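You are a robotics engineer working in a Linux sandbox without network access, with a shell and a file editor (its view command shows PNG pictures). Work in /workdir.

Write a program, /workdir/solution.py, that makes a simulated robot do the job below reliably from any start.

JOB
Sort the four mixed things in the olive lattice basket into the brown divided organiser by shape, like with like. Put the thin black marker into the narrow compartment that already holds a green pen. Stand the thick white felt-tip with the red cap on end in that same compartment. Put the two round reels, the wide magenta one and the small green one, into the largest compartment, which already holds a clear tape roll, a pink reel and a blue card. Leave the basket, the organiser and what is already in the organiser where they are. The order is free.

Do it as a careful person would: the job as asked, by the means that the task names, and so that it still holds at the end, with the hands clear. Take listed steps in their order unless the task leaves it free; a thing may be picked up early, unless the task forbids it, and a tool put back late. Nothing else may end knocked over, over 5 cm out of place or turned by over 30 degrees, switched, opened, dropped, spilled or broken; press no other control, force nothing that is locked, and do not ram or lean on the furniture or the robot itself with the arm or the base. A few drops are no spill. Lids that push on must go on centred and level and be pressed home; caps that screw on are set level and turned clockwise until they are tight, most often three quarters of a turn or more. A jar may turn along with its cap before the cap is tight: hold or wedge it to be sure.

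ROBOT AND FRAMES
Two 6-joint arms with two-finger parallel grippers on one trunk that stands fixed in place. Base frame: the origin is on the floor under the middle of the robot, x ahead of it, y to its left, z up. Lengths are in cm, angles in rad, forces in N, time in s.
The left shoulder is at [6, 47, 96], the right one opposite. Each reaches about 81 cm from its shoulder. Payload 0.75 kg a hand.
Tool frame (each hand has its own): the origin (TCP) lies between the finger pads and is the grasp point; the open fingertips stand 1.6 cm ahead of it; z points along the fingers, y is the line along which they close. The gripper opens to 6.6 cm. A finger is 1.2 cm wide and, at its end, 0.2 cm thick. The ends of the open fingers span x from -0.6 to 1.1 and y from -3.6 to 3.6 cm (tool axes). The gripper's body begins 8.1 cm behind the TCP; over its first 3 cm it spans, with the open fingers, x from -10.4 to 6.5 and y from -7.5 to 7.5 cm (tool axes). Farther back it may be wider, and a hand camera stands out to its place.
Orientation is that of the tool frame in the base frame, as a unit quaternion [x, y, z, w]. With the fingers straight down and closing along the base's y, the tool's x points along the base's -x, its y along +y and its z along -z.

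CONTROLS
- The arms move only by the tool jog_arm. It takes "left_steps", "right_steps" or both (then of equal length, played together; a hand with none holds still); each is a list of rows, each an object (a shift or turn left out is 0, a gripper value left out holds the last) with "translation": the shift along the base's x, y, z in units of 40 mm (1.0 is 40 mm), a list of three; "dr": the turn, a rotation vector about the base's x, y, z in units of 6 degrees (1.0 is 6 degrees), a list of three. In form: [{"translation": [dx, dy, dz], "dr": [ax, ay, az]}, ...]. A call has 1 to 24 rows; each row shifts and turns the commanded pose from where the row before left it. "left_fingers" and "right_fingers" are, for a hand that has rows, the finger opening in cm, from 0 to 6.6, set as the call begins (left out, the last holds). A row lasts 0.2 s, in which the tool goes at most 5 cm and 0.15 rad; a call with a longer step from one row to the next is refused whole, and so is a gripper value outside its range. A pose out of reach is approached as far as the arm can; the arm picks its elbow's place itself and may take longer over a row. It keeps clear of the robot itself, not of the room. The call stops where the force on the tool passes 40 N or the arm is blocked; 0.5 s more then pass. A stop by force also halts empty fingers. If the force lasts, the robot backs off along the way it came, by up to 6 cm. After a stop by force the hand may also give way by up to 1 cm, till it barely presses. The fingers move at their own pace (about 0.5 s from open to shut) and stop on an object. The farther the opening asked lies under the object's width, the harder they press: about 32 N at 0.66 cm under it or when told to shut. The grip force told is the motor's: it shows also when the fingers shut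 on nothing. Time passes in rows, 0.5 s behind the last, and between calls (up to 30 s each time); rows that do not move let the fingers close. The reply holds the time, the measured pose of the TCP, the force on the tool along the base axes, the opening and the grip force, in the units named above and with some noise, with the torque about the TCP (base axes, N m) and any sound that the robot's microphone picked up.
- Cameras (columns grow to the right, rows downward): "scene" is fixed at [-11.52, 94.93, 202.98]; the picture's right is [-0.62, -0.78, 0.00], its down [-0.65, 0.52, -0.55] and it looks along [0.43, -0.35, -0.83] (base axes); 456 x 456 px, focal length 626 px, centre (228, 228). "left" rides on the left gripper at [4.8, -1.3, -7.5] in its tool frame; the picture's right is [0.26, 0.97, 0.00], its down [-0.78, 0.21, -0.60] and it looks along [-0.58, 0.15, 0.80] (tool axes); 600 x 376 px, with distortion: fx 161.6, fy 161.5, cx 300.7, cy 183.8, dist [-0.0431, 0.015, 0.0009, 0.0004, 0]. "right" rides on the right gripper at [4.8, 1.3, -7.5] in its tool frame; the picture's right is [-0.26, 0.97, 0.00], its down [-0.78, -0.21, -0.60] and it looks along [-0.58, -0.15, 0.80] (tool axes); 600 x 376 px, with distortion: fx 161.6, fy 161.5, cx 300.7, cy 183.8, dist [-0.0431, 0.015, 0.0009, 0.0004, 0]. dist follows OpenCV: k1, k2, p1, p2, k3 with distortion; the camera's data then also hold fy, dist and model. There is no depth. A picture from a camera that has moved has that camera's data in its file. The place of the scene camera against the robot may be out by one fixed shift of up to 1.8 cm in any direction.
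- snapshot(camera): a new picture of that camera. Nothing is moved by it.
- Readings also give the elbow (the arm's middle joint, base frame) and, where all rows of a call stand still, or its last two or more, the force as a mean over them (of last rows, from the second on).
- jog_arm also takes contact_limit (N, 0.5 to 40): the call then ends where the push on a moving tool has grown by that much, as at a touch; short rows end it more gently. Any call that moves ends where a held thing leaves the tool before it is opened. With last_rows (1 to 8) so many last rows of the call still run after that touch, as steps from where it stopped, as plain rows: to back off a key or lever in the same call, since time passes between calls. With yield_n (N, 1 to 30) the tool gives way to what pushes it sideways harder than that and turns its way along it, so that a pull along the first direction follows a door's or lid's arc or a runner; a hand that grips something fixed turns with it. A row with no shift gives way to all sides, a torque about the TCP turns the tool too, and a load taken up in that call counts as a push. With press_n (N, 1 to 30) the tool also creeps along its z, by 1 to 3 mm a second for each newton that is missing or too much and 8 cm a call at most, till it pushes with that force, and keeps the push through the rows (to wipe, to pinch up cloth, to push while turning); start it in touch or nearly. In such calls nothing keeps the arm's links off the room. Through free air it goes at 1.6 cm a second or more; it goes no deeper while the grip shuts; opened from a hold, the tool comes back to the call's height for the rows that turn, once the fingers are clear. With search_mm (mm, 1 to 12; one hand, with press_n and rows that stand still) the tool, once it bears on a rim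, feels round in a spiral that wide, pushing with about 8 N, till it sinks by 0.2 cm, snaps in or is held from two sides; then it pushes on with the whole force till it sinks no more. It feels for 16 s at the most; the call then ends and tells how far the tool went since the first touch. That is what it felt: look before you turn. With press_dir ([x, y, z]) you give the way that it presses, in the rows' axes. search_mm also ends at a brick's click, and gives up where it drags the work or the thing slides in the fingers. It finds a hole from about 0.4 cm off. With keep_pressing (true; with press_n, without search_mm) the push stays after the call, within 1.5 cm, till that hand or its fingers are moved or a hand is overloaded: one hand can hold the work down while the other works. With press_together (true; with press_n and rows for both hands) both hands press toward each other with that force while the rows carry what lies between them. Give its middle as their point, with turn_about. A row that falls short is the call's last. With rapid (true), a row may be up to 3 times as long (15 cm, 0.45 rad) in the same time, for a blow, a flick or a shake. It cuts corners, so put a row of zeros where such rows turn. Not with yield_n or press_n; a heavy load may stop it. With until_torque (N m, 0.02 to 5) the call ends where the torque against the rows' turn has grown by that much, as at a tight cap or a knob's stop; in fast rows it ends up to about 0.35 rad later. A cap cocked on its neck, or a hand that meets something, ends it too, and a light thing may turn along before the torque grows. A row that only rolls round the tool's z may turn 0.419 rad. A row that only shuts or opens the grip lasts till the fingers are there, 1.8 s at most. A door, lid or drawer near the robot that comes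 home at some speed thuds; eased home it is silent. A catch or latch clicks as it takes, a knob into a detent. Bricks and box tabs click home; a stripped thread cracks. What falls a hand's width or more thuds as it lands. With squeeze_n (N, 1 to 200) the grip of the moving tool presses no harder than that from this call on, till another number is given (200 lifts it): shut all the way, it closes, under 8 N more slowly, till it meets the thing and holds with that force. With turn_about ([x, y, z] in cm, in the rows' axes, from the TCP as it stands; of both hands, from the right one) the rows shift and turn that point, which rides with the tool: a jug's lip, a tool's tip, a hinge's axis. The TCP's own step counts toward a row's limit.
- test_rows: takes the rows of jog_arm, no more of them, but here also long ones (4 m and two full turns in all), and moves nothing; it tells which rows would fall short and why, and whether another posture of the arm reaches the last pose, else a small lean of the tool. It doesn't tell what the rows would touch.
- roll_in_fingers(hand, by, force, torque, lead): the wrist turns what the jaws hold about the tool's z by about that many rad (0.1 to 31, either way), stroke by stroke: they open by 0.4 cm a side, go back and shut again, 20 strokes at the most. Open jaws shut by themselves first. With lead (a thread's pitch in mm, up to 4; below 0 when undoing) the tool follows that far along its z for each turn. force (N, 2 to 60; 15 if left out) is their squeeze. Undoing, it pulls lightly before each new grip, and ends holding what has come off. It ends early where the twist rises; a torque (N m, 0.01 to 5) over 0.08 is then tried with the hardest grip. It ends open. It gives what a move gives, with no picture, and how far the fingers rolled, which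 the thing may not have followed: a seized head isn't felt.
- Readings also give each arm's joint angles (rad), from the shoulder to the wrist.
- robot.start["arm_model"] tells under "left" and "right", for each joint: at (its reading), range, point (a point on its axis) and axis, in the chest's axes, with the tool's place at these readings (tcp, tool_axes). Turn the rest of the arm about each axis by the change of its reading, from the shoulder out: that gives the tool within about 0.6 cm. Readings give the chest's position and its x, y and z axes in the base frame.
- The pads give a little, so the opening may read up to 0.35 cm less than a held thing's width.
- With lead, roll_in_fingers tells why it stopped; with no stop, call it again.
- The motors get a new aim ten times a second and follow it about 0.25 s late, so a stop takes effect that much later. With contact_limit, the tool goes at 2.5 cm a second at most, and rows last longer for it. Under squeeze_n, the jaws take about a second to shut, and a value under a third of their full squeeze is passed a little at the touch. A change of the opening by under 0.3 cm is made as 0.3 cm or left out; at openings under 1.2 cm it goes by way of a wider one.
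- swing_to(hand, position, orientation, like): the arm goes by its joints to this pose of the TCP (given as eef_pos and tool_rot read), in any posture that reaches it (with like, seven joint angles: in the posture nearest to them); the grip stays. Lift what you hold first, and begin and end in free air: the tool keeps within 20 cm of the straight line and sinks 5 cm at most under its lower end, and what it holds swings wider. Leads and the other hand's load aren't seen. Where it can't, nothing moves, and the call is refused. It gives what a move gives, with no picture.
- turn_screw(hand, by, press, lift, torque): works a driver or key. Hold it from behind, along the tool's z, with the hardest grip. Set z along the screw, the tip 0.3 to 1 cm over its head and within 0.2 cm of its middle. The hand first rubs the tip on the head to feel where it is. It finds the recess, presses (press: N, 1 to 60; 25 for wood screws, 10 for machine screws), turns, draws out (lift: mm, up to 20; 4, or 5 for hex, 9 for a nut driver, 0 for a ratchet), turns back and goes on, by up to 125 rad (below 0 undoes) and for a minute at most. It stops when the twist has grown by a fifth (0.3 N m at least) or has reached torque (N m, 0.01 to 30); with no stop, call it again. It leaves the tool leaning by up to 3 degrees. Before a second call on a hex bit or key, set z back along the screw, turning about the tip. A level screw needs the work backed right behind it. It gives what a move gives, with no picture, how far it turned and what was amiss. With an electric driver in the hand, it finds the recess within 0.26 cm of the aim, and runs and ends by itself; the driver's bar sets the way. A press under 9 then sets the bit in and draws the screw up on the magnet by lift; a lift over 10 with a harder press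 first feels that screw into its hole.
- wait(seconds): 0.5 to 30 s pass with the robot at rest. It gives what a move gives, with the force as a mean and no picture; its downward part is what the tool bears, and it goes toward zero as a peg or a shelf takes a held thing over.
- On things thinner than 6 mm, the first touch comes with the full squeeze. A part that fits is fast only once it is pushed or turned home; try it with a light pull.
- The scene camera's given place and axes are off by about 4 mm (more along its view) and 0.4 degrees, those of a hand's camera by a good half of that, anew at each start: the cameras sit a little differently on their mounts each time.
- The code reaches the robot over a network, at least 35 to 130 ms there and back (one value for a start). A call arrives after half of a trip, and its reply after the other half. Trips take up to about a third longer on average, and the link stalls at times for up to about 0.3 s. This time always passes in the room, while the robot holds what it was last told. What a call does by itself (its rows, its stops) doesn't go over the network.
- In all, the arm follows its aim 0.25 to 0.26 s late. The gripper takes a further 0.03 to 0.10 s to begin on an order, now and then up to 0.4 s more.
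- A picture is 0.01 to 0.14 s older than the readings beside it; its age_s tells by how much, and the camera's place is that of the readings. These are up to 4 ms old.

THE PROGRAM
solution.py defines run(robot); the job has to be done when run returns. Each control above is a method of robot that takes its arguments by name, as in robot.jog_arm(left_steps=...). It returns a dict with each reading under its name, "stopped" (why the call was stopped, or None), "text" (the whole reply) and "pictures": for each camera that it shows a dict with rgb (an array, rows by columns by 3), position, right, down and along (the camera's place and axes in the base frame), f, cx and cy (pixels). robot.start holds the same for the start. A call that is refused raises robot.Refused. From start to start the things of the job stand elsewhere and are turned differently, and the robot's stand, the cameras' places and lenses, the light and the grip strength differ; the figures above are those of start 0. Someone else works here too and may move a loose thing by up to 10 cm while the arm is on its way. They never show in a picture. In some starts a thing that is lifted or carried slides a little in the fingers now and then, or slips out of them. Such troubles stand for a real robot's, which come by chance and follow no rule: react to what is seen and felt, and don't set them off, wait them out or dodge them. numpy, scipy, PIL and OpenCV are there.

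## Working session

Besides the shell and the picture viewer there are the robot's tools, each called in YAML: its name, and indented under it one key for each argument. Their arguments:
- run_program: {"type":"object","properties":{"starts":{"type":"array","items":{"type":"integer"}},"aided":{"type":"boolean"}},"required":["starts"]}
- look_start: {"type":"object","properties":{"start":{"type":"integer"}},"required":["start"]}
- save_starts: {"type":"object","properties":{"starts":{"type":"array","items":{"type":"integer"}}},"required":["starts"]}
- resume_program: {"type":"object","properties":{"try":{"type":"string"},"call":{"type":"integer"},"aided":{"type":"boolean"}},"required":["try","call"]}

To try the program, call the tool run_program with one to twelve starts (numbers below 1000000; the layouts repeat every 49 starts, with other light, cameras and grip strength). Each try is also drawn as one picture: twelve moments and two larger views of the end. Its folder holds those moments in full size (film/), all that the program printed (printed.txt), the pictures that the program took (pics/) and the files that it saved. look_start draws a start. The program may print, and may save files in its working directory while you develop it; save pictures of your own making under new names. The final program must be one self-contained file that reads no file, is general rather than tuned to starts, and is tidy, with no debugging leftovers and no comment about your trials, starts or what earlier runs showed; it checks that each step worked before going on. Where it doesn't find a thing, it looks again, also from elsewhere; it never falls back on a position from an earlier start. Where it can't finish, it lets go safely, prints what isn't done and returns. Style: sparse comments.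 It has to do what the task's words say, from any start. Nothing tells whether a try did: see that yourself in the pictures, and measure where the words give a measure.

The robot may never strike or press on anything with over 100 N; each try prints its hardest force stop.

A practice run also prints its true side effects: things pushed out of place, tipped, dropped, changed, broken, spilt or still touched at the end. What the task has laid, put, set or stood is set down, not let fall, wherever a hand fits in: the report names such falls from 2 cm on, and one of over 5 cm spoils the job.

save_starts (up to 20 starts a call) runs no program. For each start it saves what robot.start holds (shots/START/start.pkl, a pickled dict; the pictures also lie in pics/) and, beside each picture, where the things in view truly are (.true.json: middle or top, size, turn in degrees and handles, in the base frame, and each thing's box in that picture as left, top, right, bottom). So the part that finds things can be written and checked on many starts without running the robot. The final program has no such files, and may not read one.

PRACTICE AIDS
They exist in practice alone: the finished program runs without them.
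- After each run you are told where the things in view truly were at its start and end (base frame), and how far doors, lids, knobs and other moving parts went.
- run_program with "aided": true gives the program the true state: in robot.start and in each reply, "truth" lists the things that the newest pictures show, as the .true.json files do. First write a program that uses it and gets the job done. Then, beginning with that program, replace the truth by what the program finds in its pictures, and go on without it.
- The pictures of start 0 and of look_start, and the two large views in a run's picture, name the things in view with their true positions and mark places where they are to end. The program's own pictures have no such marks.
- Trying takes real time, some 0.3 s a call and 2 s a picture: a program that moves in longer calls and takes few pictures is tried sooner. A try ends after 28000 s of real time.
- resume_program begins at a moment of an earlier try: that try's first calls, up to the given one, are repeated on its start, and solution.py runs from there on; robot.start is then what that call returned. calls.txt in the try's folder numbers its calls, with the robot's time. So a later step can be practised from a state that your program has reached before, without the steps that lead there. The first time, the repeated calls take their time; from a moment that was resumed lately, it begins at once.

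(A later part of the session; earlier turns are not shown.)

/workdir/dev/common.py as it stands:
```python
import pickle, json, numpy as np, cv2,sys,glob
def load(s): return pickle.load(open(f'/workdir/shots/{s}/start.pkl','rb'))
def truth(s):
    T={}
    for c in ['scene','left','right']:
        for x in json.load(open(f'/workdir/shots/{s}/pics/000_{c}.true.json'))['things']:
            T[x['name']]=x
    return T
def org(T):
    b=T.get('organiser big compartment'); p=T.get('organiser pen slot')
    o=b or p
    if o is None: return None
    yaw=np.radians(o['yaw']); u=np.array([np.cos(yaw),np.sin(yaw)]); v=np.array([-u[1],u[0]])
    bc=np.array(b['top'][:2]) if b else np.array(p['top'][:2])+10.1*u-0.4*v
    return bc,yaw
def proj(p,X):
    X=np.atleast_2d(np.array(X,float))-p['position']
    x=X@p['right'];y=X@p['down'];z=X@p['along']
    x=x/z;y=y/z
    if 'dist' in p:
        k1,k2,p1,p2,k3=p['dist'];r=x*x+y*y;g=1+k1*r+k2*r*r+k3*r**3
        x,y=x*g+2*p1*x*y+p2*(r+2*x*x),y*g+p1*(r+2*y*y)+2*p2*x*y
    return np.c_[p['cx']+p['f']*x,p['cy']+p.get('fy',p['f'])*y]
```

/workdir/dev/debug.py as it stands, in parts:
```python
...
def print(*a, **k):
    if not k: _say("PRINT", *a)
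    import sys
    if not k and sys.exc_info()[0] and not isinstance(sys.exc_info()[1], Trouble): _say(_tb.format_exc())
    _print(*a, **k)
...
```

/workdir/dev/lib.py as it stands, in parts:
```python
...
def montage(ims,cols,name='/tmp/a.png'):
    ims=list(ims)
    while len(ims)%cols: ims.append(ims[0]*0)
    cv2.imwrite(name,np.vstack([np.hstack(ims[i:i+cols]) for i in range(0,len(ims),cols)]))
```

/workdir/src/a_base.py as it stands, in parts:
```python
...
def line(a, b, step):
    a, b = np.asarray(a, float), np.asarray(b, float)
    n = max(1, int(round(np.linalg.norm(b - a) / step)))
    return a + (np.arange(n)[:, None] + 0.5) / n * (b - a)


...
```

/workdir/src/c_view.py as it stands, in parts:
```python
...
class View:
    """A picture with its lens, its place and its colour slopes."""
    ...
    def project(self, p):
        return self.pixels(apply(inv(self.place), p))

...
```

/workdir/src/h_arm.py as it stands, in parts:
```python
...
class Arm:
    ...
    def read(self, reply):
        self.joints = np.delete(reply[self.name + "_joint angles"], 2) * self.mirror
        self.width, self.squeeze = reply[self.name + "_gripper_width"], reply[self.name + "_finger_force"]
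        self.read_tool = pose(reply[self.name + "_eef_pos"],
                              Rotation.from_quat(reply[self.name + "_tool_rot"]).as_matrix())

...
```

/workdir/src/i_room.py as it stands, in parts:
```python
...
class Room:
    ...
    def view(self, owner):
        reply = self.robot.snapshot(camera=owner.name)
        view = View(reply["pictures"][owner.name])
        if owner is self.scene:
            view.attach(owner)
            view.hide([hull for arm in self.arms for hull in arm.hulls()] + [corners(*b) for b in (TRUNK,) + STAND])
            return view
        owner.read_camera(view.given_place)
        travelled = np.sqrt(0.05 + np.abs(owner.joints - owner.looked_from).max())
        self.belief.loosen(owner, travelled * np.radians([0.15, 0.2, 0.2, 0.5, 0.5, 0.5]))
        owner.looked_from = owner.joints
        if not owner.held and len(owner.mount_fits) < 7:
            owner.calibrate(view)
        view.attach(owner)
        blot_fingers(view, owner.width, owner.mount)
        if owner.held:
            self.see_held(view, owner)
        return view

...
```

View /workdir/runs/019_start77/film.png

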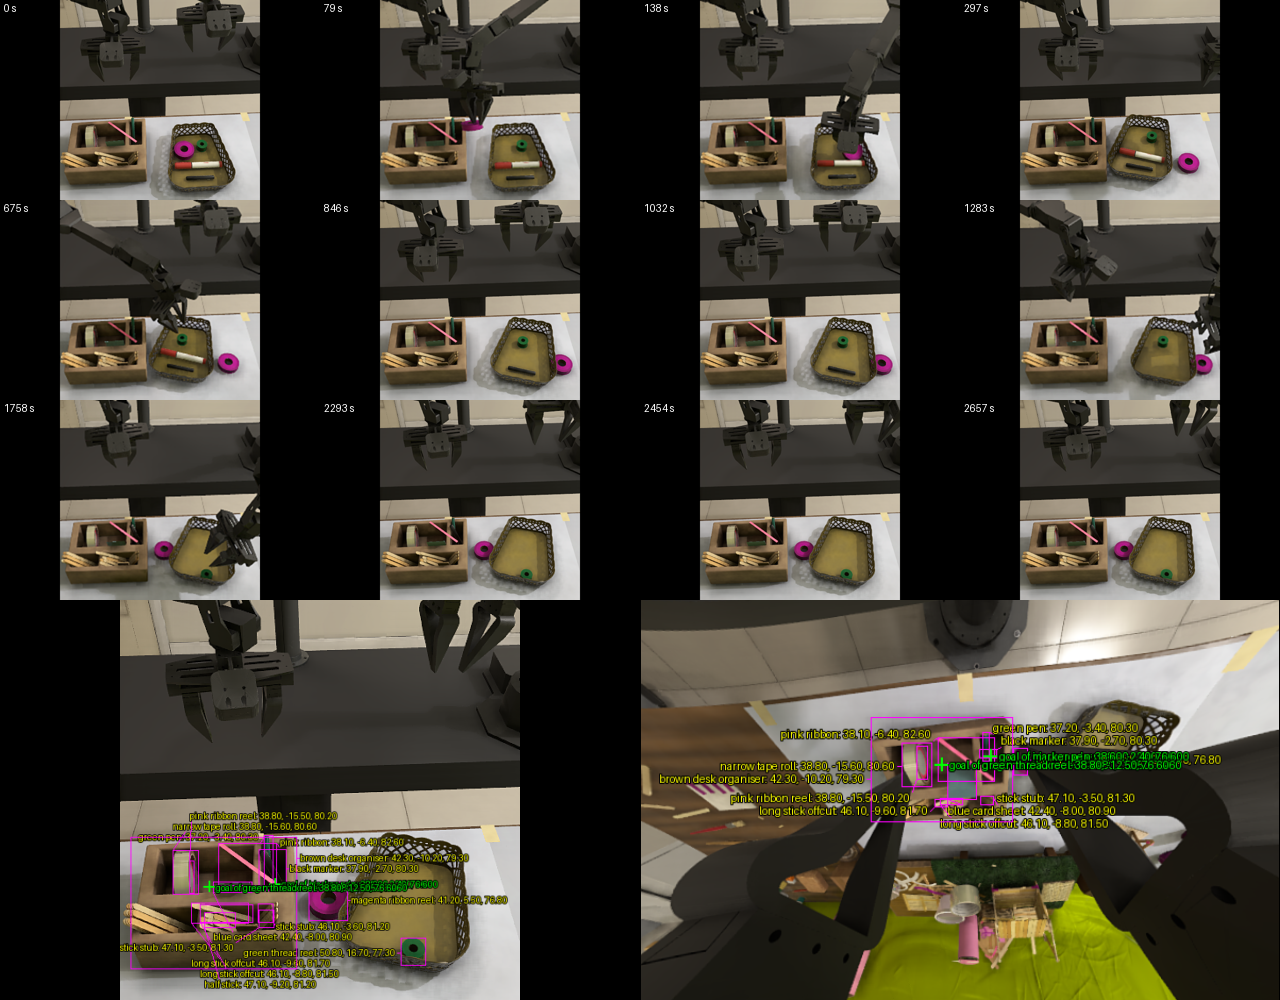

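```bash
cd /workdir && cat dev/lib.py dev/t_plan.py | head -80; python - <<'EOF'
import pickle,numpy as np,json,glob
for s in range(49):
    st=pickle.load(open(f'shots/{s}/start.pkl','rb'))
    T={}
    top=0;name=''
    for f in glob.glob(f'shots/{s}/pics/*.true.json'):
        j=json.load(open(f)); 
        for x in (j if isinstance(j,list) else j.get('things',[])):
            T[x['name']]=x
    o=T.get('organiser big compartment',{}); b=T.get('olive lattice basket',T.get('green thread reel',{}))
    print(s,np.round(st['left_eef_pos']),np.round(st['right_eef_pos']),'org',o.get('top',[0,0])[:2],'bas',b.get('centre',[0,0])[:2], np.round(st['left_tool_rot'],1),np.round(st['right_tool_rot'],1))
EOF
```

```text
import sys,os; sys.path.insert(0,'/workdir/dev')
from common import *
import glob as _g
for _f in sorted(_g.glob('/workdir/src/*.py')): exec(compile(open(_f).read(),_f,'exec'))
def tool(r,h): return pose(r[h+'_eef_pos'],Rotation.from_quat(r[h+'_tool_rot']).as_matrix())
def draw(v,E,T,S=2,im=None,col=(0,255,0)):
    if im is None: im=cv2.resize(v.rgb[:,:,::-1].astype(np.uint8),None,fx=S,fy=S,interpolation=cv2.INTER_CUBIC)
    if len(E.p)==0: return im
    uv,n,s=edge_profiles(v,E,T,np.array([-.7,0,.7]))
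    for q,k in zip(uv,s.max(1)):
        if sample(v.free,q[None])[0]>.9: cv2.circle(im,tuple(np.int32(((q+.5)*S-.5)*8)),6,col if k>.04 else (0,0,255),-1,shift=3)
    return im
def montage(ims,cols,name='/tmp/a.png'):
    ims=list(ims)
    while len(ims)%cols: ims.append(ims[0]*0)
    cv2.imwrite(name,np.vstack([np.hstack(ims[i:i+cols]) for i in range(0,len(ims),cols)]))
exec(open('/workdir/dev/lib.py').read())
import time
np.set_printoptions(precision=2,suppress=True,linewidth=170)
NAMES={'magenta reel':'magenta ribbon reel','green reel':'green thread reel','white felt-tip':'marker pen','black marker':'black marker'}
class Fake:
    class Refused(Exception): pass
    def __init__(s,st): s.start=st
    def snapshot(s,camera): return s.start
_O=Organiser();Organiser.__init__=lambda s:s.__dict__.update(_O.__dict__)
def setup(s):
    st=load(s);T=truth(s);room=Room(Fake(st));v=room.view(room.scene)
    pen=T['marker pen'];room.basket.pose=flat_pose(*pen['centre'][:2],np.radians(pen['yaw']))@pose((0,-2,0));o=org(T)
    if o: room.organiser.pose=flat_pose(*o[0],o[1])
    else: room.find_container(v,room.organiser)
    room.map_table(v)
    for t in room.things:
        x=T[NAMES[t.name]];t.pose=pose(x['centre']) if isinstance(t,Reel) else pose(x['centre'],axes(UP,heading(np.radians(x['yaw']))))
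    return room,v
def describe(room,t,arm,g,L):
    hold=inv(g.tool)@t.pose;D=L.plan(arm,hold,g.width)
    pts=np.r_[apply(hold,t.points),finger_points(round(g.width+t.release,1))]
    cl=min(room.gap(apply(L.tool(D.turn,p,hold),pts),t,*([room.things[0]] if t is room.things[1] else [])).min() for p in D.places)
    end=L.tool(D.turn,D.places[-1],hold);bc=room.gap(apply(end,BODY_POINTS),t).min()
    drop=D.places[-1][2]-L.support-t.rest
    pc=room.gap(apply(g.tool,BODY_POINTS)).min()
    def parts(P):
        q=np.concatenate([apply(pose(p,D.turn)@pose(-t.lead(hold)),P) for p in D.places])
        return '%.2f/%.2f/%.2f'%(ribbon_gap(q).min(),contents_gap(q).min(),walls_gap(q).min())
    cl='own %s fing %s'%(parts(apply(hold,t.points)),parts(finger_points(round(g.width+t.release,1))))
    return D,end@hold,'%s pick %.1f lean %2.0f body %.1f | pl %.1f tilt %2.0f %s body %.1f drop %.1f q3 %.2f %.2f'%(arm.name[0],g.cost+reach_cost(arm,g.tool)+standing_risk(room,g.tool,g.opening),np.degrees(np.arccos(-g.tool[2,2])),pc,D.cost,np.degrees(np.arccos(-end[2,2])),cl,bc,drop,arm.solve(g.tool)[2],min(arm.solve(L.tool(D.turn,p,hold))[2] for p in D.places))
if __name__=='__main__':
  for s in map(int,sys.argv[1:]):
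    room,v=setup(s)
    for t in room.things:
        t0=time.time();L=Lowering(room,t);c,arm,g=best_grip(room,t,L)
        if c>t.par+2.5:
            c1,a1,g1=best_grip(room,t);h=inv(g1.tool)@t.pose
            c2,tl=best_layby(room,L,a1,h,g1.width)
            print(s,t.tint[:3],'direct %.1f relay %s %.1f+%.1f'%(c,a1.name,c1,c2),None if tl is None else ((tl@h)[:3,3],(tl@h)[:3,2]),'%.0fs'%(time.time()-t0))
            if c1+c2+2<c: t.pose=shifted(tl@h,-.25*UP);c,arm,g=best_grip(room,t,L)
        dt=time.time()-t0
        if arm is None: print(s,t.tint[:3],'NONE %.0fs'%dt);t.pose=None;continue
        D,fin,txt=describe(room,t,arm,g,L)
        print(s,t.tint[:3],txt,D.places[-1][:2],'%.0fs'%dt,flush=True)
        O=room.organiser.pose
        t.pose=[O@pose((*D.places[-1][:2],1.4)),O@pose((*D.places[-1][:2],3.2)),O@pose((-10.9,-1.75,.75),axes([1,0,0.],[-.05,-.22,1]))@pose(6.7*UP),fin][room.things.index(t)]
0 [ 32.  49. 109.] [ 40. -47. 104.] org [64.6, 48.4] bas [42.4, 70.7] [ 0.  1. -0. -0.] [ 0.  1.  0. -0.]
1 [ 40.  47. 104.] [ 17. -81. 107.] org [36.0, -80.9] bas [61.9, -52.0] [ 0.  1.  0. -0.] [ 0.  1.  0. -0.]
2 [ 27.  12. 109.] [ 34. -10. 101.] org [47.5, -7.0] bas [40.5, 17.0] [ 0.  1.  0. -0.] [ 0.  1. -0. -0.]
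3 [ 28.   8. 108.] [ 33. -13. 103.] org [29.7, -16.5] bas [35.5, 12.0] [ 0.  1.  0. -0.] [ 0.  1. -0. -0.]
4 [ 32.  46. 113.] [ 29.   0. 101.] org [58.6, 37.5] bas [37.8, 68.9] [ 0.  1.  0. -0.] [-0.  1. -0. -0.]
5 [ 30.  36. 109.] [ 40. -47. 104.] org [52.7, 48.8] bas [37.8, 68.9] [ 0.  1.  0. -0.] [ 0.  1.  0. -0.]
6 [ 40.  47. 104.] [ 33. -49. 112.] org [38.4, -76.6] bas [61.9, -52.0] [ 0.  1.  0. -0.] [ 0.  1.  0. -0.]
7 [ 40.  47. 105.] [ 38. -42. 106.] org [39.2, -73.0] bas [63.7, -49.5] [ 0.  1.  0. -0.] [-0.  1. -0. -0.]
8 [ 30.  19. 112.] [ 28.  -8. 107.] org [43.5, -14.7] bas [35.5, 17.0] [ 0.  1.  0. -0.] [ 0.  1. -0. -0.]
9 [ 32.  36. 111.] [ 29.   0. 101.] org [60.9, 43.0] bas [37.8, 68.9] [ 0.  1.  0. -0.] [-0.  1. -0. -0.]
10 [ 31.  48. 110.] [ 29.   0. 101.] org [65.0, 54.9] bas [30.8, 76.0] [ 0.  1.  0. -0.] [-0.  1. -0. -0.]
11 [ 29.  -3. 101.] [ 17. -81. 111.] org [37.5, -64.5] bas [61.9, -44.9] [ 0.  1.  0. -0.] [ 0.  1.  0. -0.]
12 [ 29.  -1. 101.] [ 39. -43. 109.] org [41.4, -71.2] bas [61.9, -44.9] [ 0.  1.  0. -0.] [-0.  1.  0. -0.]
13 [ 40.  47. 106.] [ 28. -38. 106.] org [43.1, -79.6] bas [61.9, -44.9] [ 0.  1.  0. -0.] [-0.  1. -0. -0.]
14 [ 29.  -1. 101.] [ 31. -39. 109.] org [0, 0] bas [61.9, -44.9] [ 0.  1.  0. -0.] [ 0.  1. -0. -0.]
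15 [ 29.  -2. 101.] [ 34. -43. 110.] org [41.1, -74.5] bas [63.7, -49.5] [ 0.  1.  0. -0.] [-0.  1. -0. -0.]
16 [ 29.  -2. 101.] [ 32. -45. 108.] org [44.9, -67.9] bas [61.9, -44.9] [ 0.  1.  0. -0.] [-0.  1. -0. -0.]
17 [ 31.  36. 106.] [ 29.   0. 101.] org [51.2, 59.3] bas [30.7, 76.0] [ 0.  1.  0. -0.] [-0.  1. -0. -0.]
18 [ 40.  47. 106.] [ 34. -48. 106.] org [48.1, -73.0] bas [61.9, -44.9] [ 0.  1.  0. -0.] [-0.  1.  0. -0.]
19 [ 38.  44. 108.] [ 40. -47. 104.] org [58.6, 46.2] bas [37.8, 68.9] [ 0.  1.  0. -0.] [-0.  1. -0. -0.]
20 [ 38.  18. 101.] [ 33. -14. 101.] org [41.0, -16.5] bas [45.0, 15.0] [ 0.  1.  0. -0.] [ 0.  1. -0. -0.]
21 [ 29.  -0. 105.] [ 17. -81. 108.] org [0, 0] bas [54.8, -52.0] [ 0.  1.  0. -0.] [ 0.  1.  0. -0.]
22 [ 29.  -2. 101.] [ 31. -48. 111.] org [35.7, -81.6] bas [54.8, -52.0] [ 0.  1.  0. -0.] [ 0.  1.  0. -0.]
23 [ 17.  81. 104.] [ 29.   1. 101.] org [0, 0] bas [52.0, 54.8] [ 0.  1. -0. -0.] [ 0.  1. -0. -0.]
24 [ 40.  47. 104.] [ 17. -81. 108.] org [30.7, -84.5] bas [54.8, -52.0] [-0.  1. -0. -0.] [ 0.  1.  0. -0.]
25 [ 32.  15. 104.] [ 27.  -9. 106.] org [37.2, -13.6] bas [40.5, 12.0] [ 0.  1.  0. -0.] [-0.  1. -0. -0.]
26 [ 32.  38. 110.] [ 40. -47. 104.] org [65.4, 33.3] bas [44.9, 61.9] [ 0.  1.  0. -0.] [-0.  1. -0. -0.]
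27 [ 40.  47. 104.] [ 34. -46. 110.] org [0, 0] bas [61.9, -44.9] [ 0.  1.  0. -0.] [-0.  1.  0. -0.]
28 [ 32.  16. 105.] [ 28.  -6. 107.] org [38.9, -12.9] bas [45.0, 15.0] [ 0.  1.  0. -0.] [-0.  1. -0. -0.]
29 [ 40.  47. 104.] [ 33. -46. 110.] org [34.2, -79.1] bas [56.6, -56.5] [-0.  1.  0. -0.] [-0.  1.  0. -0.]
30 [ 40.  47. 104.] [ 17. -81. 109.] org [38.5, -61.7] bas [61.9, -44.9] [-0.  1.  0. -0.] [ 0.  1.  0. -0.]
31 [ 29.  -2. 101.] [ 33. -45. 112.] org [41.6, -69.2] bas [61.9, -44.9] [ 0.  1.  0. -0.] [-0.  1.  0. -0.]
32 [ 40.  47. 104.] [ 32. -39. 108.] org [34.5, -68.2] bas [61.9, -44.9] [ 0.  1.  0. -0.] [-0.  1. -0. -0.]
33 [ 37.  20. 104.] [ 35.  -7. 101.] org [33.6, -5.4] bas [35.5, 17.0] [ 0.  1.  0. -0.] [-0.  1. -0. -0.]
34 [ 29.  -2. 101.] [ 29. -39. 105.] org [41.7, -69.8] bas [61.9, -44.9] [ 0.  1.  0. -0.] [-0.  1. -0. -0.]
35 [ 29.  -0. 105.] [ 33. -42. 112.] org [48.6, -79.4] bas [61.9, -44.9] [ 0.  1.  0. -0.] [-0.  1. -0. -0.]
36 [ 29.  37. 111.] [ 40. -47. 104.] org [65.1, 46.0] bas [37.8, 68.9] [ 0.  1.  0. -0.] [-0.  1. -0. -0.]
37 [ 29.  -3. 101.] [ 17. -81. 105.] org [26.5, -84.9] bas [54.8, -52.0] [ 0.  1.  0. -0.] [ 0.  1.  0. -0.]
38 [ 29.  -2. 101.] [ 32. -42. 112.] org [0, 0] bas [61.9, -44.9] [ 0.  1.  0. -0.] [-0.  1.  0. -0.]
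39 [ 39.  45. 107.] [ 40. -47. 104.] org [68.3, 36.5] bas [42.4, 70.7] [ 0.  1.  0. -0.] [-0.  1. -0. -0.]
40 [ 33.  38. 112.] [ 29.   0. 101.] org [62.4, 54.0] bas [37.8, 68.9] [ 0.  1.  0. -0.] [-0.  1. -0. -0.]
41 [ 33.  46. 106.] [ 40. -47. 104.] org [67.6, 44.2] bas [42.4, 70.7] [ 0.  1. -0. -0.] [ 0.  1.  0. -0.]
42 [ 32.  15. 105.] [ 28.  -8. 107.] org [41.7, -10.3] bas [40.5, 17.0] [ 0.  1.  0. -0.] [-0.  1. -0. -0.]
43 [ 40.  47. 104.] [ 32. -39. 109.] org [39.1, -80.1] bas [61.9, -44.9] [ 0.  1.  0. -0.] [ 0.  1. -0. -0.]
44 [ 29.  -2. 101.] [ 32. -41. 104.] org [51.2, -76.8] bas [63.7, -49.4] [ 0.  1.  0. -0.] [-0.  1. -0. -0.]
45 [ 28.  34. 113.] [ 29.   2. 101.] org [59.2, 37.7] bas [44.9, 61.9] [ 0.  1.  0. -0.] [-0.  1. -0. -0.]
46 [ 36.  22. 106.] [ 32. -15. 106.] org [38.0, -15.2] bas [40.5, 17.0] [ 0.  1.  0. -0.] [ 0.  1. -0. -0.]
47 [ 27.  39. 110.] [ 40. -47. 104.] org [58.8, 44.6] bas [37.8, 68.9] [ 0.  1.  0. -0.] [-0.  1.  0. -0.]
48 [ 40.  47. 104.] [ 29. -41. 113.] org [38.8, -73.0] bas [61.9, -44.9] [-0.  1.  0. -0.] [-0.  1.  0. -0.]
```

```bash
cd /workdir && python - <<'EOF'
exec(open('/workdir/dev/lib.py').read())
ims=[]
for s in (28,33,3,25,20,4):
    st=load(s); v=View(st['pictures']['scene']); im=np.ascontiguousarray(v.rgb[:,:,::-1].astype(np.uint8))
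    for y in (52,-52):
        a,b=v.project(np.array([[30,y,76.],[30,y,108.]])).astype(int)
        cv2.line(im,tuple(map(int,a)),tuple(map(int,b)),(0,0,255),1); cv2.circle(im,tuple(map(int,b)),4,(0,255,0),1)
    cv2.putText(im,str(s),(5,20),0,.7,(0,255,255),2); ims.append(im)
montage(ims,3)
import json,glob
tall={}
for f in glob.glob('shots/*/pics/*.true.json'):
    j=json.load(open(f))
    for x in (j if isinstance(j,list) else j.get('things',[])):
        c=x.get('centre',x.get('top'))
        if c and 'size' in x: tall[x['name']]=max(tall.get(x['name'],0),c[2]+x['size'][-1]/2)
print(sorted(((round(v),k) for k,v in tall.items()),reverse=True)[:12])
EOF
```

```text
[(88, 'stick stand with bows'), (85, 'pink-lined stick pot'), (83, 'brown desk organiser'), (82, 'stick stub'), (82, 'narrow tape roll'), (82, 'long stick offcut'), (82, 'half stick'), (82, 'cardboard offcut'), (81, 'pink ribbon reel'), (81, 'organiser pen slot'), (81, 'organiser big compartment'), (81, 'olive lattice basket')]
```

View /tmp/a.png

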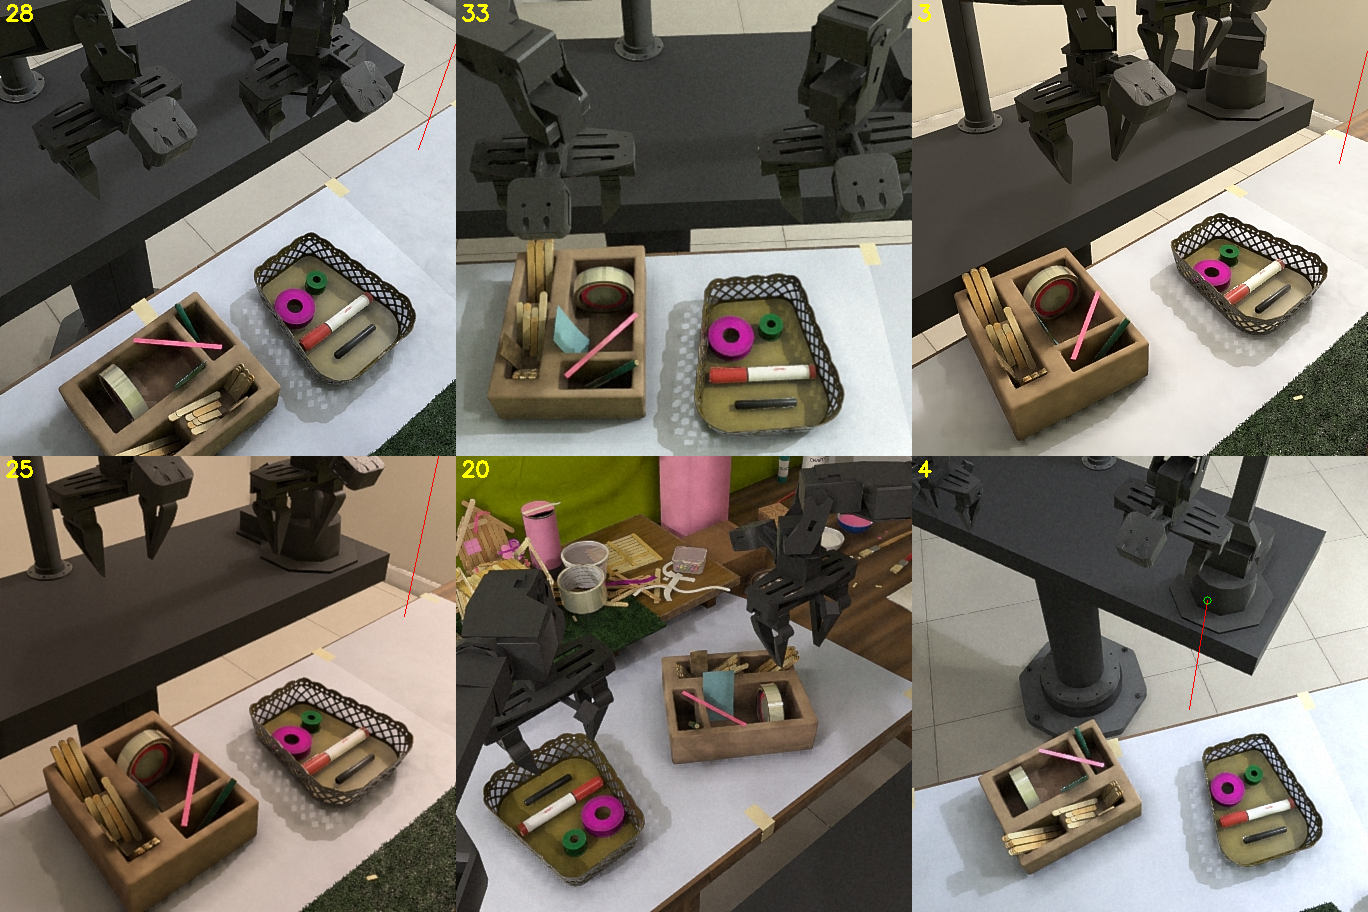

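```bash
cd /workdir && n=$(grep -n "slipped" runs/019_start74/debug.txt | head -1 | cut -d: -f1); grep -E "TRAVEL|GRIP|LAYBY|TAKEN|LET GO|PLAN|MOVED|STOPPED|PRINT|CHECK" runs/019_start74/debug.txt | grep -v "MOVED [gpbn]" | head -75 | cut -c1-170 | tail -52; echo; sed -n "$((n-14)),$((n+12))p" runs/019_start74/debug.txt | cut -c1-220
```

```text
  186 c102 TRAVEL left [39.62  8.39 95.  ] z [ 0.07 -0.08 -1.  ] q [-0.86  0.48  1.24  0.02  1.35 -0.07] left [ 0.01 -0.18 -0.42]
  188 c104 GRIP green reel 2.3 right [40.98  6.95 78.8 ] z [ 0.12  0.46 -0.88] 4.6 3.6s
  199 c106 TRAVEL right [40.98  6.95 85.8 ] z [ 0.12  0.46 -0.88] q [ 0.96  0.86  0.99  0.2   0.87 -0.47] left [-0.12 -0.25 -0.02]
  202 c109 PRINT Note: the green reel seems to have been moved.
  212 c112 TRAVEL left [39.64  8.37 95.  ] z [ 0.07 -0.08 -1.  ] q [-0.86  0.49  1.23  0.01  1.33 -0.07] left [ 0.    0.08 -0.21]
  212 c113 GRIP green reel 4.9 right [38.87  8.6  78.5 ] z [-0.12  0.46 -0.88] 4.0 5.0s
  212 c113 GRIP green reel 0.1 left [38.44  9.14 78.6 ] z [ 0.  0. -1.] 4.6 0.1s
  212 c113 LAYBY 2.1 [40.69  7.08 78.85] 0.8s
  225 c115 TRAVEL left [38.44  9.14 85.6 ] z [ 0.  0. -1.] q [-0.87  0.61  1.36  0.01  1.2   2.46] left [ 0.14 -0.04  0.2 ]
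  240 c127 TAKEN green reel
  240 c127 LAYBY 2.2 [40.57  7.09 78.82] 0.8s
  243 c128 TRAVEL left [40.57  7.09 82.82] z [ 0.    0.02 -1.  ] q [-0.87  0.76  1.19  0.03  1.24  2.46] left [-0.1  -0.07  0.16]
  253 c136 LET GO [ -3.5  -20.5    1.07] 
  262 c139 TRAVEL left [39.69  8.48 95.  ] z [ 0.07 -0.08 -1.  ] q [-0.86  0.49  1.25  0.01  1.35 -0.08] left [ 0.21 -0.2   0.17]
  264 c141 GRIP green reel 2.4 right [40.94  6.96 78.8 ] z [ 0.12  0.46 -0.88] 4.6 3.8s
  275 c143 TRAVEL right [40.94  6.96 85.8 ] z [ 0.12  0.46 -0.88] q [ 0.96  0.85  1.    0.2   0.85 -0.47] left [-0.1  -0.18 -0.28]
  292 c156 TAKEN green reel
  292 c156 PLAN cost 0.6 tilt 11 z [ 0.2  -0.   -0.98] [[-1.1, -0.4, 11.0], [-1.1, -0.4, 8.8], [-1.1, -0.4, 7.0], [-0.8, -0.4, 4.7]]
  301 c158 TRAVEL right [ 38.59 -13.28  88.34] z [-0.2  -0.01 -0.98] q [ 0.77  0.59  1.32  0.08  1.4  -2.71] left [ 0.08  0.07 -0.06]
  329 c183 LET GO [-0.13 -0.19  4.31] 
  346 c192 TRAVEL right [ 42.79 -13.48  95.  ] z [ 0.  0. -1.] q [ 0.75  0.52  1.18 -0.03  1.47 -0.01] left [-0.1   0.07 -0.31]
  348 c194 CHECK [('magenta', (array([-1.12, -0.46,  1.1 ]), 'yaw', 36.0, 'tilt', 7)), ('green', (array([-1.31, -0.35,  2.9 ]), 'yaw', -148.0, 'tilt', 7))]
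  355 c196 TRAVEL left [44.62 12.31 95.  ] z [ 0.15 -0.13 -0.98] q [-0.74  0.45  1.32  0.01  1.19 -0.09] left [0.03 0.1  0.05]
  355 c197 GRIP white felt-tip 7.4 left [47.57 11.29 78.28] z [-0.01 -0.37 -0.93] 3.5 0.8s
  355 c197 GRIP white felt-tip 1.2 left [47.52  9.02 78.09] z [-0. -0. -1.] 3.5 0.0s
  355 c197 LAYBY 5.6 [42.36  7.23 78.35] 1.0s
  361 c198 TRAVEL left [47.57 11.29 85.28] z [-0.01 -0.37 -0.93] q [-0.61  0.65  1.34 -0.37  1.    1.11] left [-0.05  0.03 -0.21]
  378 c212 TAKEN white felt-tip
  378 c212 PLAN cost 5.2 tilt 74 z [-0.7   0.66 -0.28] [[-10.0, 0.5, 9.9], [-10.0, 0.5, 7.7], [-10.0, 0.5, 5.9], [-10.8, -1.8, 0.9]]
  385 c214 TRAVEL left [ 47.23 -11.61  93.98] z [ 0.72 -0.64 -0.28] q [-1.04  0.81  1.2   2.03  0.35  0.78] left [-0.14 -0.04 -0.25]
  436 c257 LET GO [-11.57  -2.83   8.86] 
  455 c263 TRAVEL right [ 42.71 -13.39  95.  ] z [ 0.  0. -1.] q [ 0.76  0.53  1.19 -0.03  1.44  0.01] left [-0.25 -0.37  0.05]
  455 c264 CHECK [('magenta', (array([-1.12, -0.56,  1.1 ]), 'yaw', 36.0, 'tilt', 7)), ('green', (array([-1.31, -0.35,  2.9 ]), 'yaw', -148.0, 'tilt', 7)), ('red', (array
  463 c266 TRAVEL left [48.31 12.16 95.  ] z [ 0.15 -0.13 -0.98] q [-0.69  0.56  1.14  0.    1.28 -0.04] left [ 0.11  0.02 -0.12]
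  465 c268 GRIP black marker 25.0 2.2s
  465 c268 GRIP black marker 0.4 left [51.42 12.52 78.13] z [-0.01 -0.38 -0.93] 1.96 0.0s
  465 c268 LAYBY 3.0 [40.5   8.16 78.38] 11.6s
  482 c269 TRAVEL left [51.42 12.52 85.13] z [-0.01 -0.38 -0.93] q [-0.54  0.74  1.18 -0.38  1.07  1.15] left [-0.11  0.21 -0.15]
  498 c282 TAKEN black marker
  498 c282 LAYBY 2.6 [41.52  8.42 78.45] 10.1s
  518 c284 TRAVEL left [41.52  8.42 82.45] z [ 0.21  0.36 -0.91] q [-0.97  0.89  1.01  0.39  1.48 -2.19] left [0.11 0.01 0.01]
  524 c289 LET GO [ -4.95 -21.82   1.2 ] 
  531 c291 TRAVEL left [41.65 12.22 95.  ] z [ 0.07 -0.07 -1.  ] q [-0.77  0.43  1.32 -0.    1.3  -0.06] left [-0.23  0.09 -0.25]
  533 c293 GRIP black marker 2.7 right [41.52  8.02 78.14] z [ 0.24  0.44 -0.87] 1.96 1.4s
  542 c295 TRAVEL right [41.52  8.02 85.14] z [ 0.24  0.44 -0.87] q [ 1.    0.88  0.98  0.03  0.8  -0.11] left [-0.03  0.03 -0.1 ]
  558 c308 TAKEN black marker
  558 c308 PLAN cost 1.0 tilt 48 z [ 0.02 -0.75 -0.66] [[-10.2, 0.9, 9.9], [-10.2, 0.9, 7.6], [-10.2, 0.9, 5.8], [-11.0, 0.8, 0.9]]
  568 c310 TRAVEL right [48.06 -1.91 95.14] z [-0.04  0.74 -0.67] q [0.63 0.68 1.13 0.8  1.   1.83] left [-0.17 -0.15 -0.25]
  572 c312 TRAVEL right [ 48.06 -13.91  93.14] z [-0.04  0.74 -0.67] q [0.41 0.51 1.52 0.92 1.05 1.49] left [-0.02  0.08 -0.09]
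  572 c314 PLAN cost 0.4 tilt 40 z [-0.15 -0.62 -0.77] [[-10.2, 0.9, 9.9], [-10.2, 0.9, 7.6], [-10.2, 0.9, 5.8], [-10.8, 0.6, 0.9]]
  575 c315 TRAVEL right [ 53.81 -16.76  95.83] z [ 0.12  0.62 -0.77] q [0.39 0.52 1.33 0.64 1.03 1.76] left [0.2  0.08 0.41]
  577 c317 TRAVEL right [ 47.75 -13.26  93.83] z [ 0.12  0.62 -0.77] q [0.52 0.4  1.58 0.69 0.84 1.77] left [ 0.22 -0.17 -0.29]

  636 c358 GRIP black marker 0.1 left [43.84 16.91 78.13] z [ 0.37  0.05 -0.93] 2.76 0.0s
  636 c358 LAYBY 3.0 [40.5   8.16 78.38] 11.1s
  653 c359 TRAVEL left [43.84 16.91 85.13] z [ 0.37  0.05 -0.93] q [-0.79  0.46  1.7   0.44  0.81 -1.29] left [-0.38  0.06  0.32]
  655 c360    fingers 2.76 -> 2.79
  656 c361    reach z 85.1 left [-0.09  0.11 -0.1 ] rot 1.3 n 1 lag [ 4 48  9  1 -6  0] F 10 q3 1.69
  656 c362 VIEW 63 left [43.98 16.78 85.26]
  656 c362    track black marker True [0.76, 0.78] [46.68 17.3  76.83] err [-1.22 30.1  -3.57] tilt 0.0/67 off [ 0.04  0.58 -0.58  0.15 -0.95  4.43] 0.3s
  656 c362    track basket True [0.96] [45.32  9.69 76.06]  off [ 0.08  0.48 -0.54  0.13 -0.86  4.44] 0.1s
  658 c363    reach z 81.1 left [ 0.05 -0.14 -0.01] rot 0.4 n 1 lag [  0  12 -10  -7   9   3] F 8 q3 1.75
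  658 c364 VIEW 64 left [43.82 17.11 81.17]
  658 c364    track black marker True [0.46, 0.7] [46.18 16.99 76.83] err [-1.72 29.79 -3.57] tilt 0.0/67 off [ 0.11  0.49 -0.57  0.12 -0.85  4.48] 0.2s
  662 c367    reach z 79.5 left [ 0.01 -0.11  0.05] rot 0.7 n 3 lag [ 2 15 10  1 -4 -3] F 14 q3 1.74
  664 c368    reach z 78.1 left [ 0.05 -0.01  0.06] rot 0.3 n 1 lag [ 2 11 -3 -3  3  2] F 5 q3 1.76
  666 c369    fingers 0.00 -> 0.48
  668 c370 reach TROUBLE the black marker slipped out
  668 c370 take TROUBLE the black marker slipped out
  668 c370 PRINT Note: the black marker slipped out.
  670 c371    reach z 91.1 left [ 0.11 -0.04  0.18] rot 0.4 n 2 lag [ 0 50 16 -1 -8 -1] F 11 q3 1.66
  670 c371 STATE sort_one
  674 c372 TRAVEL left [43.59 16.49 95.  ] z [ 0. -0. -1.] q [-0.69  0.45  1.29  0.    1.42 -0.08] left [ 0.06 -0.03 -0.1 ]
  677 c373    fingers 6.60 -> 6.57
  677 c374    MOVED olive lattice basket [-9.2  4.6  0. ]
  677 c374 VIEW 65 left [43.46 16.5  95.11]
  677 c374    track basket False [0.18, 0.2] [45.33  9.7  76.06]  off [ 0.11  0.49 -0.57  0.12 -0.85  4.48] 0.2s
  680 c376 VIEW 66 scene 
  680 c376    find_container basket True [None, 0.89, 0.52, 0.34] [  6.61 -57.95  76.  ]   0.9s
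  686 c378 TRAVEL right [  6.61 -57.95  95.  ] z [ 0. -0. -1.] q [ 0.35 -1.08  2.54 -0.02  1.67  1.43] left [ -5.69 -13.34  -3.66]
```

View /workdir/runs/019_start74/film.png

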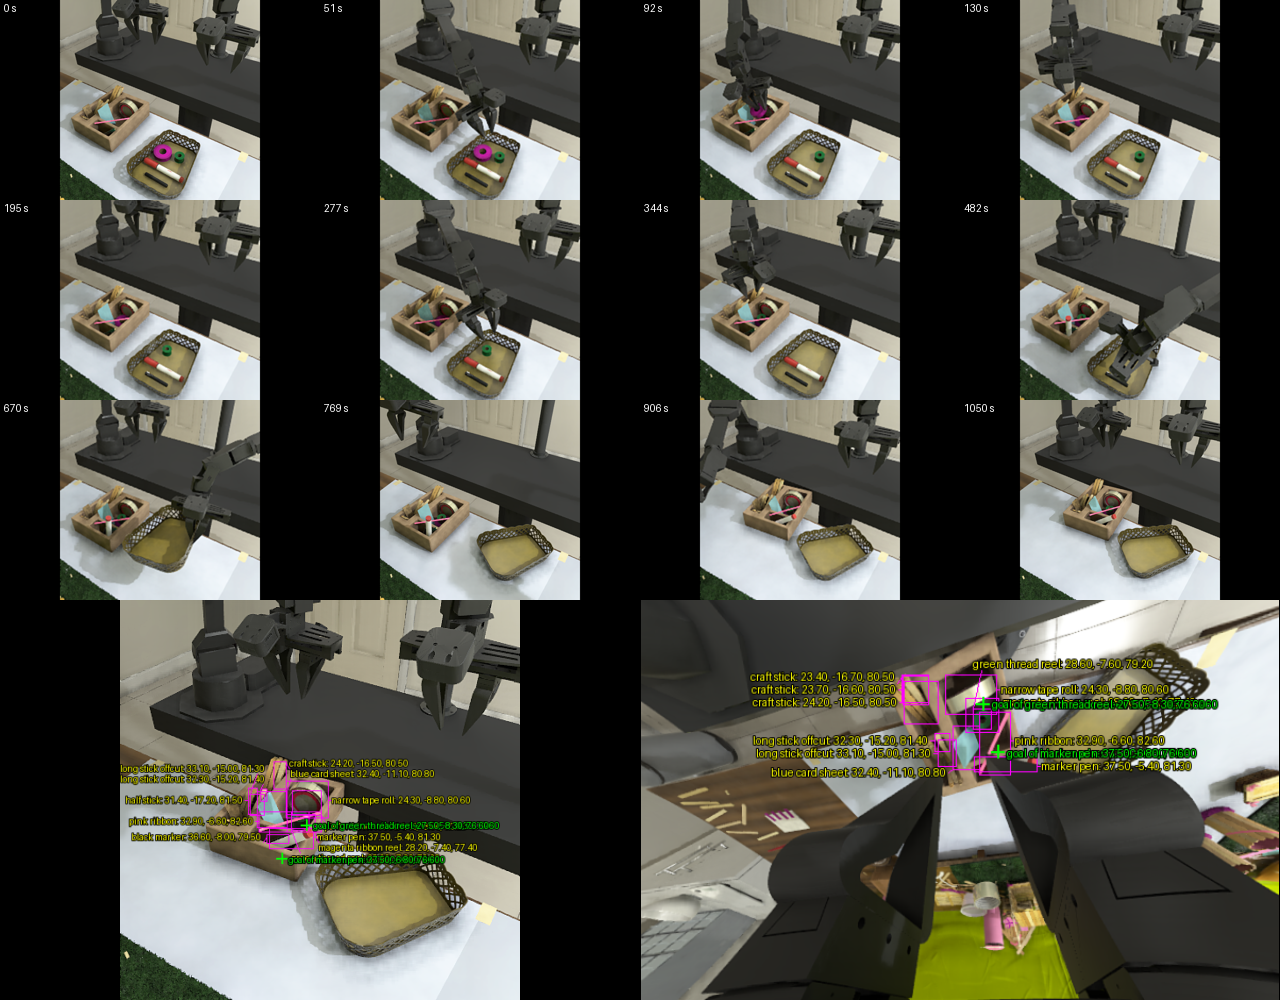

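```bash
cd /workdir && n=$(grep -n "slipped" runs/019_start74/debug.txt | head -1 | cut -d: -f1); sed -n "$((n-38)),$((n-15))p" runs/019_start74/debug.txt | cut -c1-260; echo ....; sed -n "$((n+12)),$((n+60))p" runs/019_start74/debug.txt | grep -v reach | cut -c1-170
```

```text
  608 c345    reach z 85.3 left [-0.07 -0.02 -0.03] rot 0.1 n 1 lag [-4  8  3 -5 10  9] F 15 q3 1.64
  613 c349    reach z 84.8 left [ 0.07 -0.03  0.02] rot 1.2 n 4 lag [  7  10   9 -10  -6  12] F 10 q3 1.66
  613 c349 STATE let_go
  615 c350    fingers 2.11 -> 2.16
  615 c350 LET GO [-10.75  -1.43   7.81] 
  617 c351    reach z 88.3 left [-0.06  0.17  0.  ] rot 0.4 n 1 lag [ 4 45 -8 -7 -5  9] F 18 q3 1.72
  617 c351 DESCEND True
  617 c351 STATE check
  625 c353 TRAVEL right [ 42.7  -13.39  95.  ] z [ 0.  0. -1.] q [ 0.75  0.53  1.18 -0.02  1.47  0.01] left [ 0.16 -0.15 -0.02]
  628 c354    fingers 6.60 -> 6.60
  628 c355 VIEW 61 right [ 42.5  -13.22  94.96]
  628 c355    track organiser True [0.97] [ 37.7  -13.59  75.99]  off [-0.83 -0.8   0.31  1.96 -1.32 -0.67] 0.2s
  628 c355    find_settled magenta reel True [1.0, 0.99] [ 38.78 -12.96  77.38] err [ 0.48  0.04 -0.32] tilt 0.4/7 off [-0.82 -0.79  0.31  1.94 -1.33 -0.65] 0.4s
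  628 c355    find_settled green reel True [0.93, 0.94] [ 39.12 -13.16  79.18] err [ 0.62  0.04 -0.32] tilt 0.5/7 off [-0.81 -0.78  0.3   1.93 -1.33 -0.64] 0.4s
  628 c355    find_settled white felt-tip True [0.61] [48.89 -9.77 82.92] err [ 0.69  0.13 -0.48] tilt 79.6/95 off [-0.81 -0.8   0.33  1.93 -1.34 -0.63] 0.2s
  628 c355    find_thing black marker True ['c0.26/0.24/0.21/0.19', 0.86, 0.28, 0.64, 0.4] [49.58  2.19 76.83] err [ 1.68 14.99 -3.57] tilt 0.0/67 off [-0.84 -0.81  0.34  1.92 -1.37 -0.51] 0.3s
  628 c355 CHECK [('magenta', (array([-1.12, -0.56,  1.1 ]), 'yaw', 36.0, 'tilt', 7)), ('green', (array([-1.31, -0.35,  2.9 ]), 'yaw', -148.0, 'tilt', 7)), ('red', (array([-11.12,  -3.31,   6.8 ]), 'yaw', 80.0, 'tilt', 95))]
  628 c355 STATE sort_one
  636 c357 TRAVEL left [45.46  6.43 95.  ] z [ 0.21 -0.21 -0.96] q [-0.81  0.55  1.16 -0.    1.16 -0.09] left [ 0.18  0.13 -0.41]
  636 c358 VIEW 62 left [45.19  6.31 95.42]
  636 c358    track basket True [0.99] [45.3   9.74 76.06]  off [-0.05  0.57 -0.55  0.24 -1.14  4.48] 0.1s
  636 c358    track black marker False [0.57, 0.7] [49.58  2.19 76.83] err [ 1.68 14.99 -3.57] tilt 0.0/67 off [-0.05  0.57 -0.55  0.24 -1.14  4.48] 0.2s
  636 c358    find_thing black marker True ['c0.38/0.30/0.24/0.23', 0.88, 0.6, 0.73, 0.67] [46.7  17.3  76.83] err [-1.2  30.1  -3.57] tilt 0.0/67 off [-0.06  0.6  -0.58  0.23 -1.18  4.47] 0.3s
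  636 c358 GRIP black marker 25.0 1.6s
....
  686 c378 TRAVEL right [  6.61 -57.95  95.  ] z [ 0. -0. -1.] q [ 0.35 -1.08  2.54 -0.02  1.67  1.43] left [ -5.69 -13.34  -3.66]
  686 c379 VIEW 67 right [ 12.35 -44.67  98.62]
  686 c379    track basket False [0.1, 0.47] [  6.61 -57.95  76.  ]  off [-0.86 -0.83  0.38  1.92 -1.38 -0.52] 0.3s
  686 c379    find_container basket True [0.76, 0.62, 0.9, 0.66] [ 55.77 -82.41  76.  ]  off [-0.86 -0.84  0.45  1.73 -1.2  -0.22] 1.2s
  697 c382 TRAVEL left [43.59 16.49 95.  ] z [ 0. -0. -1.] q [-0.68  0.46  1.29  0.    1.41 -0.07] left [ 0.   -0.07  0.14]
  697 c383 VIEW 68 left [43.55 16.55 94.87]
  697 c383    find_thing black marker False ['c0.22/0.21/0.19/0.18', 0.75, 0.79, 0.74, 0.73, 'c0.38/0.33/0.25/0.22', 0.75, 0.79] None  off [ 0.1   0.5  -0.58  0.12 -0.85 
  701 c385 TRAVEL left [43.88 11.07 95.  ] z [ 0.07 -0.07 -1.  ] q [-0.76  0.53  1.18  0.    1.35 -0.07] left [-0.06 -0.03 -0.03]
  701 c386 VIEW 69 left [43.88 11.07 95.04]
  701 c386    find_thing black marker True ['c0.25/0.24/0.18/0.18', 0.74, 0.67, 0.7, 0.61, 'c0.39/0.31/0.31/0.28', 0.74, 0.67] [39.62 21.76 77.74] err [-8.28 34.56 -2.66]
  701 c386    track black marker True [0.89, 0.89] [39.64 21.76 77.79] err [-8.26 34.56 -2.61] tilt 11.8/67 off [ 0.11  0.5  -0.59 -0.03 -1.1   4.41] 0.2s
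  701 c386 GRIP black marker 4.4 left [36.59 22.63 79.69] z [ 0.54 -0.15 -0.83] 2.76 1.8s
  709 c388 TRAVEL left [36.59 22.63 86.69] z [ 0.54 -0.15 -0.83] q [-0.82  0.08  2.32  0.97  0.38 -1.49] left [-0.07  0.01 -0.2 ]
  711 c389    fingers 2.76 -> 2.76
  711 c390 VIEW 70 left [36.59 22.8  86.82]
  711 c390    track black marker True [0.74, 0.8] [39.47 22.01 77.38] err [-8.43 34.81 -3.02] tilt 4.8/67 off [ 0.21  0.53 -0.77 -0.78 -0.51  4.59] 0.2s
  714 c392 VIEW 71 left [36.6  23.22 82.03]
  714 c392    track black marker True [0.69, 0.78] [38.51 22.56 77.38] err [-9.39 35.36 -3.02] tilt 4.8/67 off [ 0.23  0.51 -1.03 -0.74 -0.42  4.69] 0.2s
  721 c397    fingers 0.00 -> 0.33
  723 c398    fingers 2.76 -> 2.73
  723 c398 take TROUBLE the fingers missed the black marker
  723 c398 PRINT Note: the fingers missed the black marker.
  725 c399 STATE sort_one
  730 c401 TRAVEL left [38.51 22.56 95.  ] z [ 0. -0. -1.] q [-0.64  0.19  1.7  -0.01  1.26 -0.06] left [0.28 0.08 0.04]
  732 c402    fingers 6.60 -> 6.60
  732 c403    MOVED olive lattice basket [0.5 0.4 0. ]
  732 c403 VIEW 72 left [38.2  22.44 94.97]
  732 c403    track black marker False [0.63, 0.67] [38.51 22.56 77.38] err [-9.39 35.36 -3.02] tilt 4.8/67 off [ 0.23  0.51 -1.03 -0.74 -0.42  4.69] 0.2s
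  732 c403    find_thing black marker False ['c0.29/0.27/0.23/0.23', 0.76, 0.61, 0.43, 0.69, 'c0.36/0.33/0.29/0.26', 0.76, 0.61] None  off [ 0.23  0.51 -1.03 -0.74 -0.42 
  735 c405 TRAVEL left [39.64 21.76 95.  ] z [ 0. -0. -1.] q [-0.65  0.25  1.62  0.03  1.3  -0.09] left [-0.24 -0.38 -0.02]
  735 c406 VIEW 73 left [39.87 22.12 95.02]
  735 c406    find_thing black marker False ['c0.33/0.25/0.25/0.24', 0.58, 0.56, 0.76, 0.64, 'c0.41/0.33/0.29/0.28', 0.58, 0.56] None  off [ 0.23  0.51 -1.03 -0.74 -0.42 
  747 c410 TRAVEL right [ 50.95 -78.99  95.  ] z [ 0.24 -0.17 -0.96] q [ 0.07 -0.04  1.78 -0.24  1.31  0.38] left [  8.41 -30.18  -7.12]
  747 c411 VIEW 74 right [ 42.56 -48.85 102.09]
  747 c411    track basket False [0.56, 0.58] [ 55.77 -82.42  76.  ]  off [-0.88 -0.85  0.45  1.73 -1.21 -0.23] 0.2s
  753 c414 VIEW 75 scene 
  753 c414    find_container basket True [0.89, None, 0.52, 0.37] [  6.59 -57.97  76.  ]   0.9s
  758 c416 TRAVEL right [  6.59 -57.97  95.  ] z [ 0. -0. -1.] q [ 1.05 -0.1   1.76 -0.08  1.68  1.46] left [-15.02 -35.45  -9.34]
  758 c417 VIEW 76 right [ 21.64 -22.55 104.28]
  758 c417    track basket False [0.42, 0.46] [  6.59 -57.97  76.  ]  off [-0.88 -0.85  0.46  1.73 -1.21 -0.23] 0.2s
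  758 c417    find_container basket False [0.56, 0.53, 0.55, 0.49] [  6.59 -57.97  76.  ]  off [-0.88 -0.85  0.46  1.73 -1.21 -0.23] 1.2s
  768 c420 TRAVEL left [45. 47. 95.] z [ 0.  0. -1.] q [-0.    0.15  1.75  0.01  1.25 -0.08] left [-0.31 -0.1  -0.26]
  768 c421 VIEW 77 left [45.33 47.07 95.26]
  768 c421    find_container basket False [0.61, 0.63, 0.52, 0.7] [  6.59 -57.97  76.  ]  off [ 0.23  0.51 -1.03 -0.74 -0.41  4.69] 1.0s
```

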